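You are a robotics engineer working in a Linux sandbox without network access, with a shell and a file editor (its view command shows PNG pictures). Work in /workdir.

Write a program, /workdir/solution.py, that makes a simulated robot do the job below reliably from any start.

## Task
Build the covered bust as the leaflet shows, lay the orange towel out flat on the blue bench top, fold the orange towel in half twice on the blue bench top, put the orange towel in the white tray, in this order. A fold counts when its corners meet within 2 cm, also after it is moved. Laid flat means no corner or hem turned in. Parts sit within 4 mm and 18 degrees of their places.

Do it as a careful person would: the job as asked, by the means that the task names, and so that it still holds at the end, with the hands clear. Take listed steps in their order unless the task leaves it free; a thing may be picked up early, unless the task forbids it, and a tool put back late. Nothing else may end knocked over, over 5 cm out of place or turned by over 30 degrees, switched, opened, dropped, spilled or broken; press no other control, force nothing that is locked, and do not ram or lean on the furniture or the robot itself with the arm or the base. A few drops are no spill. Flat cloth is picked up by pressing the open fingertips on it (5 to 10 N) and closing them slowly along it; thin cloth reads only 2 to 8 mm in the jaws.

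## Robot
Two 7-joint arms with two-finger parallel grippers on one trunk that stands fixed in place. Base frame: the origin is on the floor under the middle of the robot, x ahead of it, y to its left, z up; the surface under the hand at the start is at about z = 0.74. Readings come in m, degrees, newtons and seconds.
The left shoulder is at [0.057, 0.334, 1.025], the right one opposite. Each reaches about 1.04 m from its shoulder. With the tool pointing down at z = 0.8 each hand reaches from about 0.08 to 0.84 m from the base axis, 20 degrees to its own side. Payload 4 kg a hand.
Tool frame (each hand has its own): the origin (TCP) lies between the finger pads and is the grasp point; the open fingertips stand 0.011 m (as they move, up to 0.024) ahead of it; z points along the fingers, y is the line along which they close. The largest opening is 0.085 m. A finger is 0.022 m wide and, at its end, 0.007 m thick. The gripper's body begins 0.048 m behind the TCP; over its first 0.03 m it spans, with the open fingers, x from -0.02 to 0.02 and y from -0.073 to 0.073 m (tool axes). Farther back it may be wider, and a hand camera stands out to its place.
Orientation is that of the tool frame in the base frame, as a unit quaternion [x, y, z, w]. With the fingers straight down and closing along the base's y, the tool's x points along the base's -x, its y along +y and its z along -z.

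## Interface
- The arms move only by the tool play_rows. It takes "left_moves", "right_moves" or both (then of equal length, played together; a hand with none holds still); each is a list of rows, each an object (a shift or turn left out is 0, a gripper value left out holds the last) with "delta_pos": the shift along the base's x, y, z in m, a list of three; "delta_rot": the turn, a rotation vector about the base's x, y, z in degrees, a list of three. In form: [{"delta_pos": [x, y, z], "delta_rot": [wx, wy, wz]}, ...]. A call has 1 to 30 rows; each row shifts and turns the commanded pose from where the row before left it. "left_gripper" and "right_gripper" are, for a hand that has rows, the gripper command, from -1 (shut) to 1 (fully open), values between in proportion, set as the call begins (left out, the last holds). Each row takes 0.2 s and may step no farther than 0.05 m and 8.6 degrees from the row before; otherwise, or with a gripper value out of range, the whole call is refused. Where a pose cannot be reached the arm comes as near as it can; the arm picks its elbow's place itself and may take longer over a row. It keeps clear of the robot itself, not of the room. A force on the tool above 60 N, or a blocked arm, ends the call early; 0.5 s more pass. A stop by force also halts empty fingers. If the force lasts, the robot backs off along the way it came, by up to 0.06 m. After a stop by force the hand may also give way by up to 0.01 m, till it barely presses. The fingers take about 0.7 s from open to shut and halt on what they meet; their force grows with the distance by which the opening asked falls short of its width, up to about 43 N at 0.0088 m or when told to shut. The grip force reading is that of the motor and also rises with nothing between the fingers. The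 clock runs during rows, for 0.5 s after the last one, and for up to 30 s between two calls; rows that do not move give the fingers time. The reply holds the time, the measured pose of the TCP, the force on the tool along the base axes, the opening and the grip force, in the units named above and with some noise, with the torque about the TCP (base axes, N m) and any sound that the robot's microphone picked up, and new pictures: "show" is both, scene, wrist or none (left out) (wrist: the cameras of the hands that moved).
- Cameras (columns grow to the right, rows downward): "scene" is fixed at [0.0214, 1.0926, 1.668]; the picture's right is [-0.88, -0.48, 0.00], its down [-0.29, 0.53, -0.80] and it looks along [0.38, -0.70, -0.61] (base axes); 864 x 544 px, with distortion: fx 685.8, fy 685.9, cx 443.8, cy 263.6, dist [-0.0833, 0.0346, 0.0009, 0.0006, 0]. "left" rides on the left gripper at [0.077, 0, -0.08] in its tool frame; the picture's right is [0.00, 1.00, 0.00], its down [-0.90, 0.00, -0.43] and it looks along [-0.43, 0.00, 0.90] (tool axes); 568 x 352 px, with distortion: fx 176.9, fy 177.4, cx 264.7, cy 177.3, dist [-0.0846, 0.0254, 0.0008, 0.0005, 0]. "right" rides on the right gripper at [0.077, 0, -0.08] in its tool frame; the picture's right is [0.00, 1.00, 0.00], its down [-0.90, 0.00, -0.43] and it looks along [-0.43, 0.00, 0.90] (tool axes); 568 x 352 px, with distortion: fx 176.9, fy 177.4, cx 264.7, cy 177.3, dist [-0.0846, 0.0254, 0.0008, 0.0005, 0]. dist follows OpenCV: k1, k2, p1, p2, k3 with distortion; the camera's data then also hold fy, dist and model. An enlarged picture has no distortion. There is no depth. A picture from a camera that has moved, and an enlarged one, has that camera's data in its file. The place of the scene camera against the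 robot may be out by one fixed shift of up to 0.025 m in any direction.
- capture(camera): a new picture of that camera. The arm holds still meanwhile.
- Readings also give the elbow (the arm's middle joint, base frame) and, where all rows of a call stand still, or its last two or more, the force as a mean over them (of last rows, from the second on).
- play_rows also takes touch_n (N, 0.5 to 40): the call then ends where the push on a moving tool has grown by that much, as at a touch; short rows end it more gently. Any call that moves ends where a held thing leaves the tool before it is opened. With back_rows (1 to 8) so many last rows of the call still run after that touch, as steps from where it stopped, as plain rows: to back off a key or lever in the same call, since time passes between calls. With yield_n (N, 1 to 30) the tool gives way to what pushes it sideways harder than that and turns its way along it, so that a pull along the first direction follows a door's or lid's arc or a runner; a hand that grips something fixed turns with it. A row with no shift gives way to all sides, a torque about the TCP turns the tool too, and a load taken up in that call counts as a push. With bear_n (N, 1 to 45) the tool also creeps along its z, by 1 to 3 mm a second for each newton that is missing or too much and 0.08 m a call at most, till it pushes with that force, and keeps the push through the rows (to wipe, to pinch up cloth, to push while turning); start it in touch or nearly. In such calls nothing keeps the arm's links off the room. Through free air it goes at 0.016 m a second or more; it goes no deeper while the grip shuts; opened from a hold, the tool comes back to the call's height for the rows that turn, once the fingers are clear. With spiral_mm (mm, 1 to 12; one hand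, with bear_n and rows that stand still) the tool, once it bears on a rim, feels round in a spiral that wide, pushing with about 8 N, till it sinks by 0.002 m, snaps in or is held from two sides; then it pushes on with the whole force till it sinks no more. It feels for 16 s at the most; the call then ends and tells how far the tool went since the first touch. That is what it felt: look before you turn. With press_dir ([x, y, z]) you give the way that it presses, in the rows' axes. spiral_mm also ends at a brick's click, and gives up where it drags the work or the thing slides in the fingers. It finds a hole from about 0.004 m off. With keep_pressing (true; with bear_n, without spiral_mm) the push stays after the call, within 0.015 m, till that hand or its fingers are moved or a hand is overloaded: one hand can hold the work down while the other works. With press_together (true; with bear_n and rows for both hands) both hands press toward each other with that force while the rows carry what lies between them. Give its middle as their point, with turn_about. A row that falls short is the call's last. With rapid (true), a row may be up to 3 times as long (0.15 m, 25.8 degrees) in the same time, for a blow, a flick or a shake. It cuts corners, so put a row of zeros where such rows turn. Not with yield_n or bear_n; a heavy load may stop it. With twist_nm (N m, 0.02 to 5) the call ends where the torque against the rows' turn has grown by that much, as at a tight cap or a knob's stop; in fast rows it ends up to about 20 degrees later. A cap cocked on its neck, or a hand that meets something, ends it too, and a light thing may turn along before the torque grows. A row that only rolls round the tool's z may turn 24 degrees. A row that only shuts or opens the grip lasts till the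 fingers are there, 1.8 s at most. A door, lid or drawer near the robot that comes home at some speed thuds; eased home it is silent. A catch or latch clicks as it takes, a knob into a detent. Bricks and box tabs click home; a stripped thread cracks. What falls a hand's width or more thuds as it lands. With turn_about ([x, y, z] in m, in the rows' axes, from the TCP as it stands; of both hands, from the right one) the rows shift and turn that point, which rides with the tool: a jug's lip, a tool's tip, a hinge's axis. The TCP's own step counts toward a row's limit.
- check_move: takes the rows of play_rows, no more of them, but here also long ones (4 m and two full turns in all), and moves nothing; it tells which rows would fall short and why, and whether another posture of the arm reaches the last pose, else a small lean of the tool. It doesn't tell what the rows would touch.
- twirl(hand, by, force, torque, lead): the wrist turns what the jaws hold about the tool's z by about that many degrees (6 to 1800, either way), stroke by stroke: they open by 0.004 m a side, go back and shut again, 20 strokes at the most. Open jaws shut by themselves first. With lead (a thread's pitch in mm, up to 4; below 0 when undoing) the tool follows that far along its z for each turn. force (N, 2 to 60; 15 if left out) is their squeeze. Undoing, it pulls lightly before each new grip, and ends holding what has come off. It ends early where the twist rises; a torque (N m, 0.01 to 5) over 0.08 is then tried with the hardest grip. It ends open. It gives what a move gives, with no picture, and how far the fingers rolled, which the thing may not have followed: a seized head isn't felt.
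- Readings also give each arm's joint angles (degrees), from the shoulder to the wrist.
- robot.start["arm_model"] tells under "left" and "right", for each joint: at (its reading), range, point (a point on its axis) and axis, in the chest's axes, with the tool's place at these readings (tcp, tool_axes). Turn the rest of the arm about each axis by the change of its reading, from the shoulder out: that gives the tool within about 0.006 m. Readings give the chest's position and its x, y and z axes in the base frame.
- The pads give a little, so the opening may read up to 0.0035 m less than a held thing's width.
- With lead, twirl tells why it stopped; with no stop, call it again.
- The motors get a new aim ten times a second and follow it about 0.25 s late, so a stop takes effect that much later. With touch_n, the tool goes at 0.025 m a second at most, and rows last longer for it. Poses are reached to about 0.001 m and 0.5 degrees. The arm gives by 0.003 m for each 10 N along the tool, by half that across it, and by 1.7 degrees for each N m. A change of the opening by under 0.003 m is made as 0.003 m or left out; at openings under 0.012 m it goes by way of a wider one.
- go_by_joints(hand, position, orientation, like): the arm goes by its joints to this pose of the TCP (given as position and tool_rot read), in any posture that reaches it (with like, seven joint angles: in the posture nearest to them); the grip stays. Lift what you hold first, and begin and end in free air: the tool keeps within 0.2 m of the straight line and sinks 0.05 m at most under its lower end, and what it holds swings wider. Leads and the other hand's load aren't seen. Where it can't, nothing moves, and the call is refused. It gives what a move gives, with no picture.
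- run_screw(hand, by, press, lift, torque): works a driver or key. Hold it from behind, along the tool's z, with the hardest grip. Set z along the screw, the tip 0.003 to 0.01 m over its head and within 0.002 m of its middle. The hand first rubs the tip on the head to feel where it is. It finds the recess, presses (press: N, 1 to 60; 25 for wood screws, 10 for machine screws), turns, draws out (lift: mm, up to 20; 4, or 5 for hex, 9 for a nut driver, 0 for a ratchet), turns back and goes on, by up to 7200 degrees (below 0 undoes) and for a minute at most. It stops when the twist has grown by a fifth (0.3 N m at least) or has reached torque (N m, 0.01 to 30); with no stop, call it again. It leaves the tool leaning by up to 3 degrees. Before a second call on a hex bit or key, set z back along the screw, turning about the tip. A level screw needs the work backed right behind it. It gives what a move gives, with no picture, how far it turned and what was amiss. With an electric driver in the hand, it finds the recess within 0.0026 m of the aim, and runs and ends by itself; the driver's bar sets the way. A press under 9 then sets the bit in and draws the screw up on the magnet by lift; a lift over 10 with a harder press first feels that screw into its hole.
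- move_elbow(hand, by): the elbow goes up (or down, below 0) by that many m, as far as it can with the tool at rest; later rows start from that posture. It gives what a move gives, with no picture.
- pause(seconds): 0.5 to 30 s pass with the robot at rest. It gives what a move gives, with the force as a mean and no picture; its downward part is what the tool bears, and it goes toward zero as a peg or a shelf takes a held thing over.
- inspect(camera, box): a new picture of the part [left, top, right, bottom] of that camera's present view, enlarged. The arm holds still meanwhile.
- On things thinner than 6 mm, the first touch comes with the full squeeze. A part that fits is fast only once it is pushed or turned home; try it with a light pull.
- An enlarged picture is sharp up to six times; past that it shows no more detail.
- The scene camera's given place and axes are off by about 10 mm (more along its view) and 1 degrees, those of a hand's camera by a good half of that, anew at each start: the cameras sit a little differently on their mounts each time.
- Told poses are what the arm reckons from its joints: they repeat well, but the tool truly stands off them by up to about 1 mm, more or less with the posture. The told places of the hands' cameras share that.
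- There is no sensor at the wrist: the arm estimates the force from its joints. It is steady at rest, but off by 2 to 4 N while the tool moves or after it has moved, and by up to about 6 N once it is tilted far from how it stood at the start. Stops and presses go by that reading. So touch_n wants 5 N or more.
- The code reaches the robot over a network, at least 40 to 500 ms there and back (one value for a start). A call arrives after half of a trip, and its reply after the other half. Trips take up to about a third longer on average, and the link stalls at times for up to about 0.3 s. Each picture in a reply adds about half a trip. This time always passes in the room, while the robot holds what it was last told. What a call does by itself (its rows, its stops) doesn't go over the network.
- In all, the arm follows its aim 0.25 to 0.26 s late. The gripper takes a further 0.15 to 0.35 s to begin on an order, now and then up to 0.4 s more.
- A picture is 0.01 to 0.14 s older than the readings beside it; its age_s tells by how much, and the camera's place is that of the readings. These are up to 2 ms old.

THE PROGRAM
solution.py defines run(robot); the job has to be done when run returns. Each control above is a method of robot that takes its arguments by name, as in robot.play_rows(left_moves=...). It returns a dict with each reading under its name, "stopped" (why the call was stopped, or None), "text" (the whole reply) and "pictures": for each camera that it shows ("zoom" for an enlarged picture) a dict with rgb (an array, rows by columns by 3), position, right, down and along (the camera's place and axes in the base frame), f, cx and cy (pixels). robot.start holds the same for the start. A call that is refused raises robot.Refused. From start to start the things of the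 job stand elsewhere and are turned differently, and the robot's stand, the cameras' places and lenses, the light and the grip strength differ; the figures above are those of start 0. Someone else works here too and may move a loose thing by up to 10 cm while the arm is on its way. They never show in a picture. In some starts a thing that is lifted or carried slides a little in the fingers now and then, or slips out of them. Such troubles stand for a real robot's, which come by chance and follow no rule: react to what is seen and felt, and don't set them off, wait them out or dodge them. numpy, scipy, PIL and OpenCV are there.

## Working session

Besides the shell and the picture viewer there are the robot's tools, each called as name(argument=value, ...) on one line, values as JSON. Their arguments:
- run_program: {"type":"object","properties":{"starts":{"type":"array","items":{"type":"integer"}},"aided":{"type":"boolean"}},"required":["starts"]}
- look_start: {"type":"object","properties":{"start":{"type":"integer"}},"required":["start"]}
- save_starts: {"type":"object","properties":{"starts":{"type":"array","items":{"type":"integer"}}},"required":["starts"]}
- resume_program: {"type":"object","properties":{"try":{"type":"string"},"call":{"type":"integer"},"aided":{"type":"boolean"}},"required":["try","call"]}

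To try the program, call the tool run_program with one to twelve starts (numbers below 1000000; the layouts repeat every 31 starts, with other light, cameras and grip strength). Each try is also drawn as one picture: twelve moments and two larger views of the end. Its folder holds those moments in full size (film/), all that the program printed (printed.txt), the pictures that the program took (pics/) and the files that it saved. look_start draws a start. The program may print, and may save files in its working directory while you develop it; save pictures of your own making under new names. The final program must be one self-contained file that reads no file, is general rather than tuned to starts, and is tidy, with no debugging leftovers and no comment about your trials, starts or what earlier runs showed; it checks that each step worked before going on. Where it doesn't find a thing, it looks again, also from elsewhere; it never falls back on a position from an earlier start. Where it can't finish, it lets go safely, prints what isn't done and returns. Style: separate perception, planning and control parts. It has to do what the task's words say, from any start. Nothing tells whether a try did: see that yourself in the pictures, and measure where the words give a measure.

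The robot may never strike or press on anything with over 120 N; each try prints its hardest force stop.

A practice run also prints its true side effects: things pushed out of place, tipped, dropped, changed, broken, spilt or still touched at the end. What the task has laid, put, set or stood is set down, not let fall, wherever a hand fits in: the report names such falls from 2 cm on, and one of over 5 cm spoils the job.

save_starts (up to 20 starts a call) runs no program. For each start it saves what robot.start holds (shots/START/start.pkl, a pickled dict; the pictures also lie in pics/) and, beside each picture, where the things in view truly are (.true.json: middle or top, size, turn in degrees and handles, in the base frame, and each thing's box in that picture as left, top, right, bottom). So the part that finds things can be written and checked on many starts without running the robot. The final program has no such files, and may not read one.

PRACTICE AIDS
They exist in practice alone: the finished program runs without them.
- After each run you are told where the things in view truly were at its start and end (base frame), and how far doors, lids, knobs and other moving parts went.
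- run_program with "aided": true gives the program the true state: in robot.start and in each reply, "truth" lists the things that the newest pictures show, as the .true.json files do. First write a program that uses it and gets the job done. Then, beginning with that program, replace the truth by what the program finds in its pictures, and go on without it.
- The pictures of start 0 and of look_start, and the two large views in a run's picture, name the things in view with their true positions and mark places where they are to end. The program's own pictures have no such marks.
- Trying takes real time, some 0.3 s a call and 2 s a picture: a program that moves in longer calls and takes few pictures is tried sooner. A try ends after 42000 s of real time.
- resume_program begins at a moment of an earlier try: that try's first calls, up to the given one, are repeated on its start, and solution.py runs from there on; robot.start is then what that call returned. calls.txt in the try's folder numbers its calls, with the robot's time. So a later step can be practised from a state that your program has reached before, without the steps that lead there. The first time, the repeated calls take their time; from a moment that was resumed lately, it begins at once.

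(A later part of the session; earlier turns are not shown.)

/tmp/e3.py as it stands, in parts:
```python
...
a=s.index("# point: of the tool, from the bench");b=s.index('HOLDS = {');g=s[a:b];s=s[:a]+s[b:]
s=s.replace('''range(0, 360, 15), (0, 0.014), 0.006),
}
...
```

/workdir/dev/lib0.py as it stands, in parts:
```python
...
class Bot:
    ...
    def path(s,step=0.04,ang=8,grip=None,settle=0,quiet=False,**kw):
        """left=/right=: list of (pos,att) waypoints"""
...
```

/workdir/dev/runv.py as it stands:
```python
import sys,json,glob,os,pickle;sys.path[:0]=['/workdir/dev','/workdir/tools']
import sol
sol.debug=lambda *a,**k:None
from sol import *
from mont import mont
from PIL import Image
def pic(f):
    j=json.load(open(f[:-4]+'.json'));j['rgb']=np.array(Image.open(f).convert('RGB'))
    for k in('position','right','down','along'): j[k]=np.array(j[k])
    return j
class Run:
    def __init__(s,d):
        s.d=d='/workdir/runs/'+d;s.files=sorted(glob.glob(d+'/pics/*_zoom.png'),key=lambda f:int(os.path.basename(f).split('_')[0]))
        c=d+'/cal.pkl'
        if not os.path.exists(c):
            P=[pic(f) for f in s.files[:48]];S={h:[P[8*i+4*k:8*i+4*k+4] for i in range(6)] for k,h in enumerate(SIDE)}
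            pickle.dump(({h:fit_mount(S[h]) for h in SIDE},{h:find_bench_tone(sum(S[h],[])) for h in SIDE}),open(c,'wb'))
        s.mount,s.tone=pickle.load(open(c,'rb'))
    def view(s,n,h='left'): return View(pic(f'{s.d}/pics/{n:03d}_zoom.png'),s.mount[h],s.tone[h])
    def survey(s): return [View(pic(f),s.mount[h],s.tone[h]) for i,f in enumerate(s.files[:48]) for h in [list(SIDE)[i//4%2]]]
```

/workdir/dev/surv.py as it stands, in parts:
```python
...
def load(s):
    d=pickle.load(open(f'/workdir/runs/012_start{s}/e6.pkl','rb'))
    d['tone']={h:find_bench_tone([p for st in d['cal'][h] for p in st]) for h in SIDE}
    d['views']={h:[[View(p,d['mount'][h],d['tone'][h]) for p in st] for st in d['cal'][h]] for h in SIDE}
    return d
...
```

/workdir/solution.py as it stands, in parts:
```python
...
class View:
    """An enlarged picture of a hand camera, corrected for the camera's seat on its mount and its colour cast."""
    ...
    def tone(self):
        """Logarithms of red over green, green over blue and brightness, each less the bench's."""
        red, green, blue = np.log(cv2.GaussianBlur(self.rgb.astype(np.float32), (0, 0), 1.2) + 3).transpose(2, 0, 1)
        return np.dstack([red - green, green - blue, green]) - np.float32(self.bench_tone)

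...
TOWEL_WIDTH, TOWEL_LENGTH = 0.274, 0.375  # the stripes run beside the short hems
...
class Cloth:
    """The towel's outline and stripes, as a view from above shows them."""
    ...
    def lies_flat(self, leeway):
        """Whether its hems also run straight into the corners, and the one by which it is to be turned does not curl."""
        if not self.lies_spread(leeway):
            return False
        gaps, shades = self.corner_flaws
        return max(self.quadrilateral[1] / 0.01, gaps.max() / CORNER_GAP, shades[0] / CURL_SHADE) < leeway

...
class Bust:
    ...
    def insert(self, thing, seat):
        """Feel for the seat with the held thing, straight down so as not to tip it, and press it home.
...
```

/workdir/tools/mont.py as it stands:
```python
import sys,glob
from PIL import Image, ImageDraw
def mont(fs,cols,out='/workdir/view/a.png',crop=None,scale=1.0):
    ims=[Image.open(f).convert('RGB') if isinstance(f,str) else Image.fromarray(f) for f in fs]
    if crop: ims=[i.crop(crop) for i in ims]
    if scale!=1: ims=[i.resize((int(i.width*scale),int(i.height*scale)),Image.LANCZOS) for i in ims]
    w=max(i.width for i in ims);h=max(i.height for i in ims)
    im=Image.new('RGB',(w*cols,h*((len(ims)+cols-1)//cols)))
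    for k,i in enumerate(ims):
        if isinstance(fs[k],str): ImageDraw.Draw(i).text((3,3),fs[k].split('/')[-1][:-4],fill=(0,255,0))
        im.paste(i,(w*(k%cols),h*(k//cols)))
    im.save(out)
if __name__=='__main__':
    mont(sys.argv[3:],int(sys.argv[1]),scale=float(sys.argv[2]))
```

View /workdir/view/flat139.png

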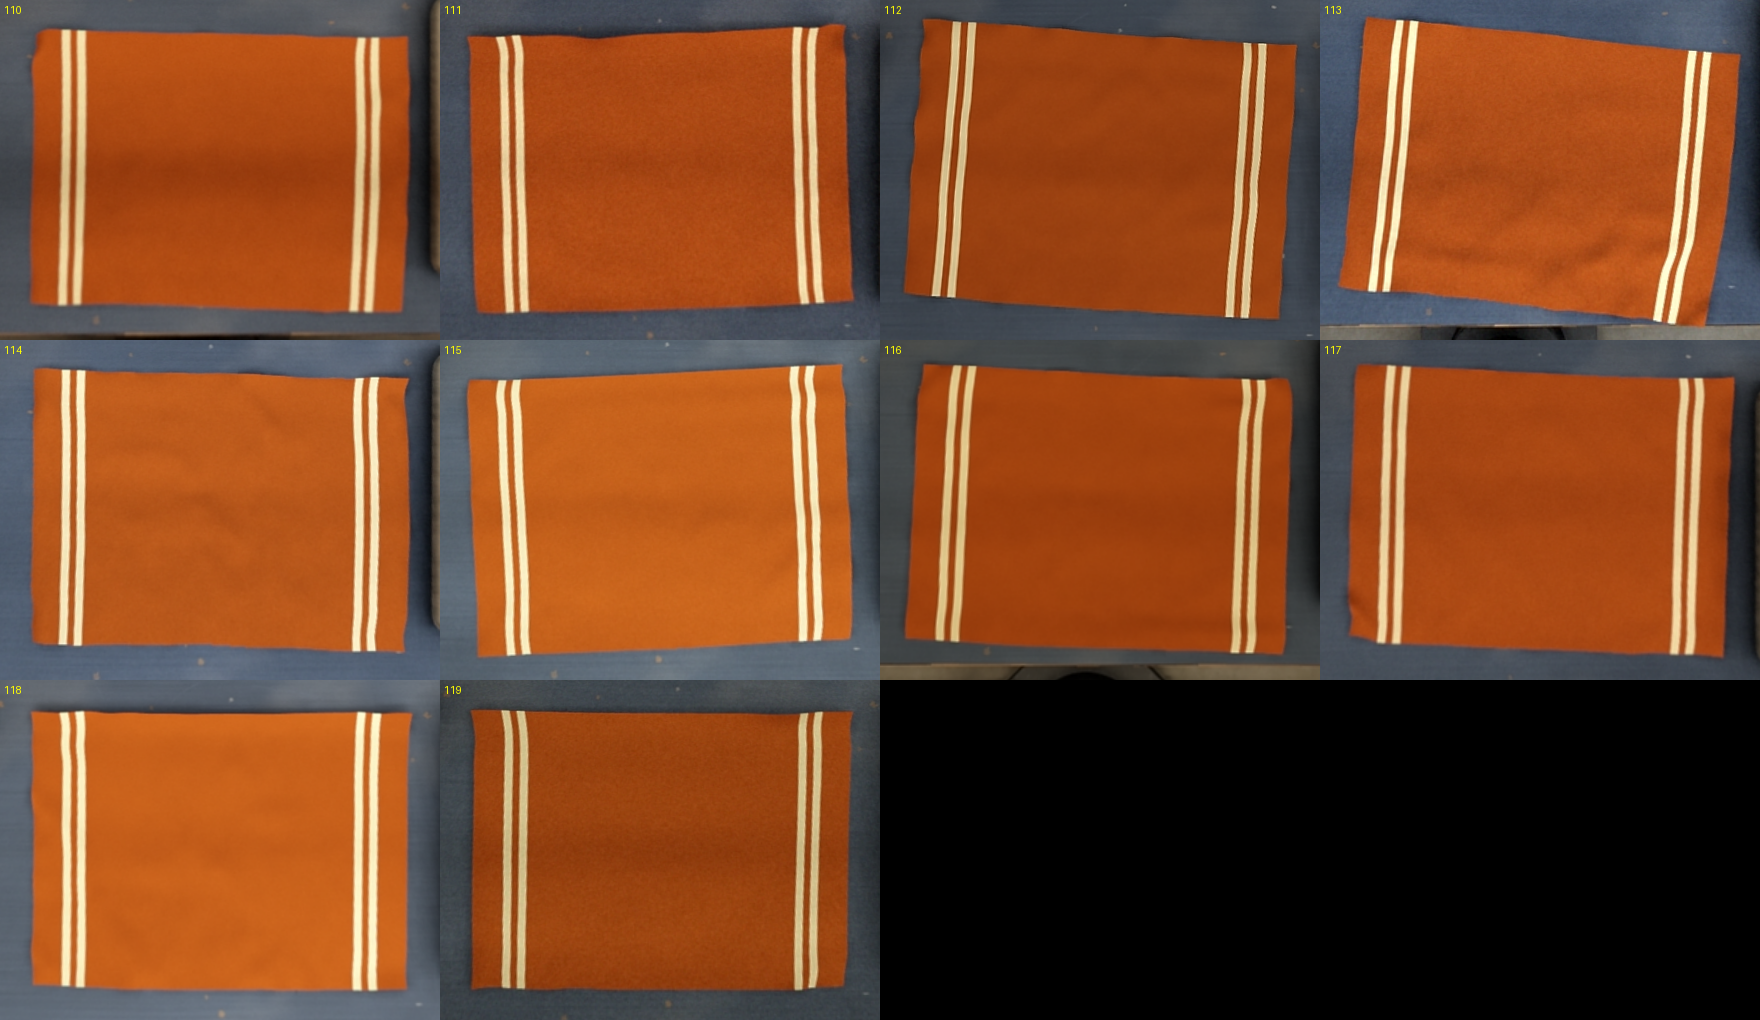

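View /workdir/view/end139.png

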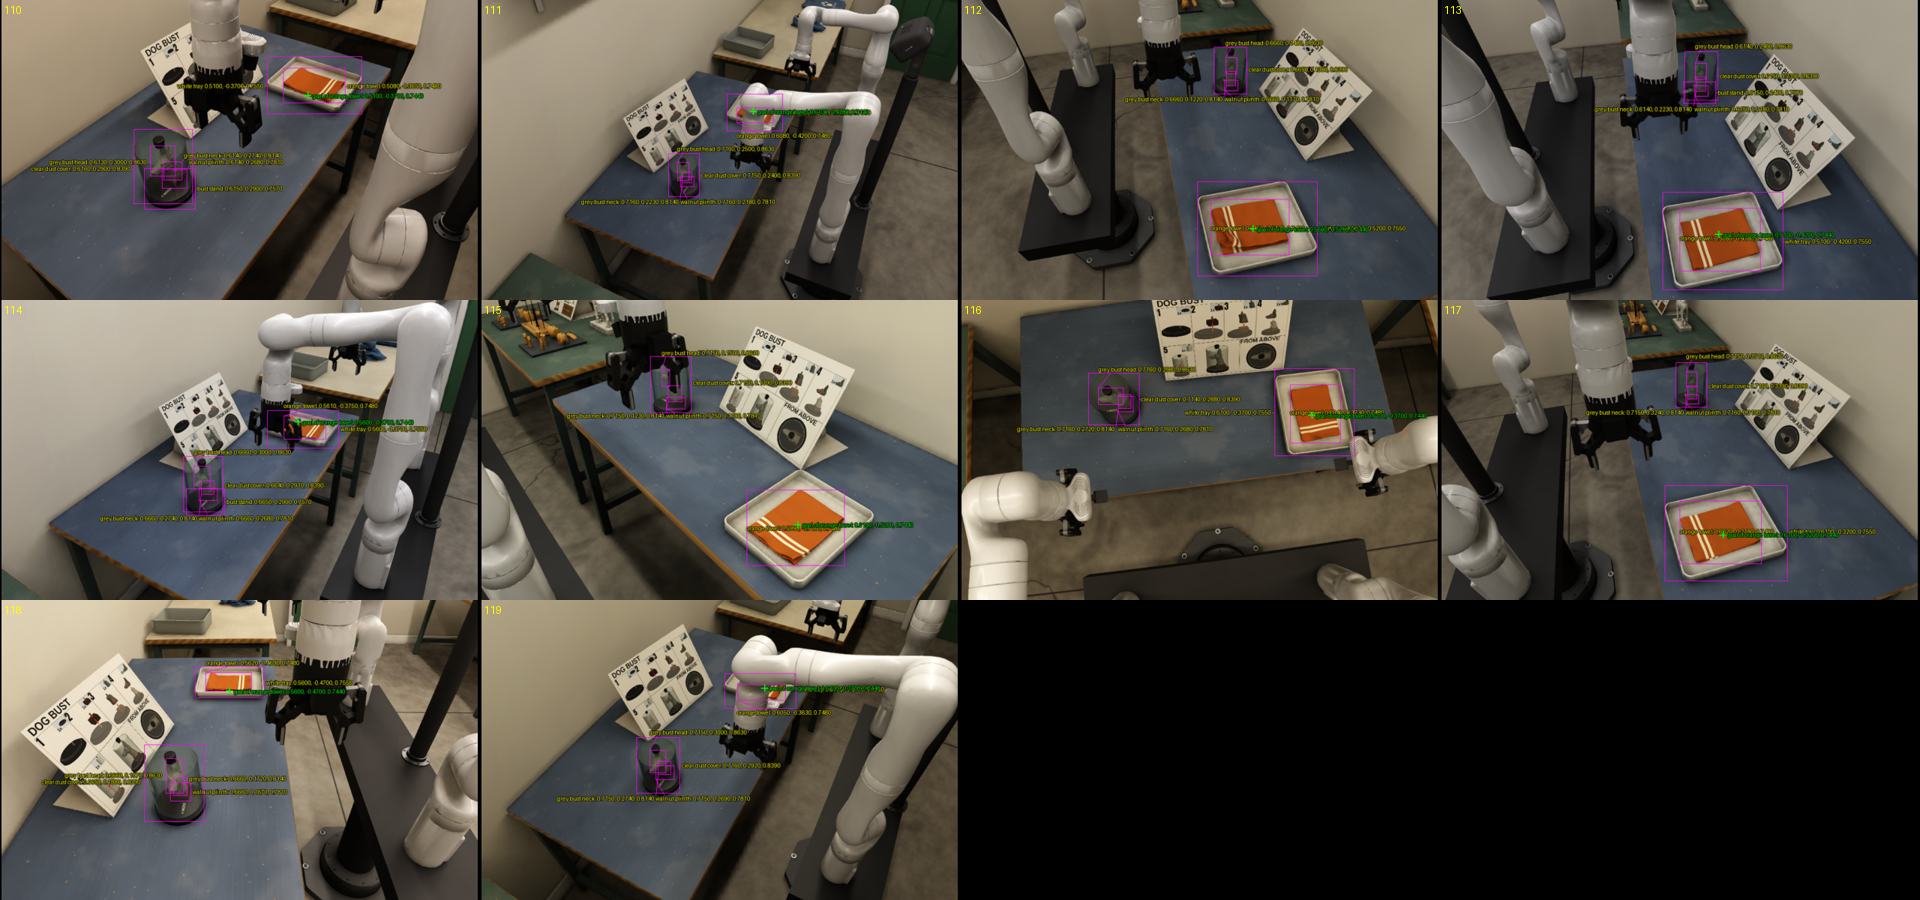

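```bash
cd /workdir; cat > /tmp/seq.py <<'EOF'
import sys;sys.path.insert(0,'/workdir/dev')
from runv import *
for s in range(110,120):
    R=Run(f'139_start{s}');seq=[]
    for f in R.files[48:]:
        j=json.load(open(f[:-4]+'.json'));o,a=np.array(j['position']),np.array(j['along'])
        if a[2]>-0.7 or o[2]<1.05: continue
        t=o+a*(0.74-o[2])/a[2]
        if j['f']<250 or j['f']>900: pass
        h='left' if t[1]>0 else 'right'
        c=Cloth(View(pic(f),R.mount[h],R.tone[h]),t)
        if c.area>0.02 and c.whole: seq.append(('F' if c.area>0.09 and c.lies_flat(1) else '')+str(round(100*c.area/(TOWEL_WIDTH*TOWEL_LENGTH))))
    folds=sum(a[0]=='F' and b[0]!='F' and 44<=int(b)<=56 for a,b in zip(seq,seq[1:]))
    print(s,'views',len(seq),'first folds',folds,' '.join(seq) if len(seq)<40 else '')
EOF
python3 /tmp/seq.py 2>/dev/null; cmp solution.py dev/final_v9.py && echo "solution.py is the tested file"; grep -n "^import\|^from" solution.py; grep -n -i -E "(#|\"\"\").*(trial|practice|earlier run|\bruns?\b|\bstarts\b|debug|todo|tuned)" solution.py; grep -n "print(" solution.py
```

```text
110 views 10 first folds 1 28 50 97 F99 F99 51 26 25 25 26
111 views 15 first folds 1 48 70 71 57 57 40 63 87 F101 F101 48 26 25 25 26
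112 views 186 first folds 7 
113 views 11 first folds 1 31 29 53 96 99 F99 50 26 26 26 26
114 views 10 first folds 1 31 49 96 F99 F99 53 26 26 26 27
115 views 29 first folds 2 30 59 97 98 99 100 101 F101 F101 50 26 51 52 33 29 32 63 95 99 F99 95 98 F100 F100 50 26 26 26 26
116 views 63 first folds 3 
117 views 93 first folds 7 
118 views 19 first folds 2 28 75 F99 F99 47 51 49 48 46 48 48 89 F100 F101 47 26 26 26 26
119 views 11 first folds 1 30 78 81 88 F101 F101 51 26 26 25 26
solution.py is the tested file
10:from collections import namedtuple
11:from functools import cached_property
12:from itertools import combinations, islice, product
14:import cv2
15:import numpy as np
16:from scipy.ndimage import maximum_filter1d
17:from scipy.optimize import least_squares
18:from scipy.spatial import ConvexHull, cKDTree
19:from scipy.spatial.transform import Rotation
412:    """The heading of the stand's lettering, which runs from near its middle toward the nose; None if hidden."""
452:    """A raster over the bench; rows run along x and columns along y."""
566:TOWEL_WIDTH, TOWEL_LENGTH = 0.274, 0.375  # the stripes run beside the short hems
632:        """The outline from the corner on for as long as it runs smoothly, and so still is that hem."""
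704:        """Whether its hems also run straight into the corners, and the one by which it is to be turned does not curl."""
734:        """How far the outline reaches along that way, on the line that runs so far to the left of its middle."""
2329:        print("The covered bust is built, and the folded towel lies in the tray.")
2331:        print(f"Not done: {'; '.join(to_do)} ({trouble}).")
```

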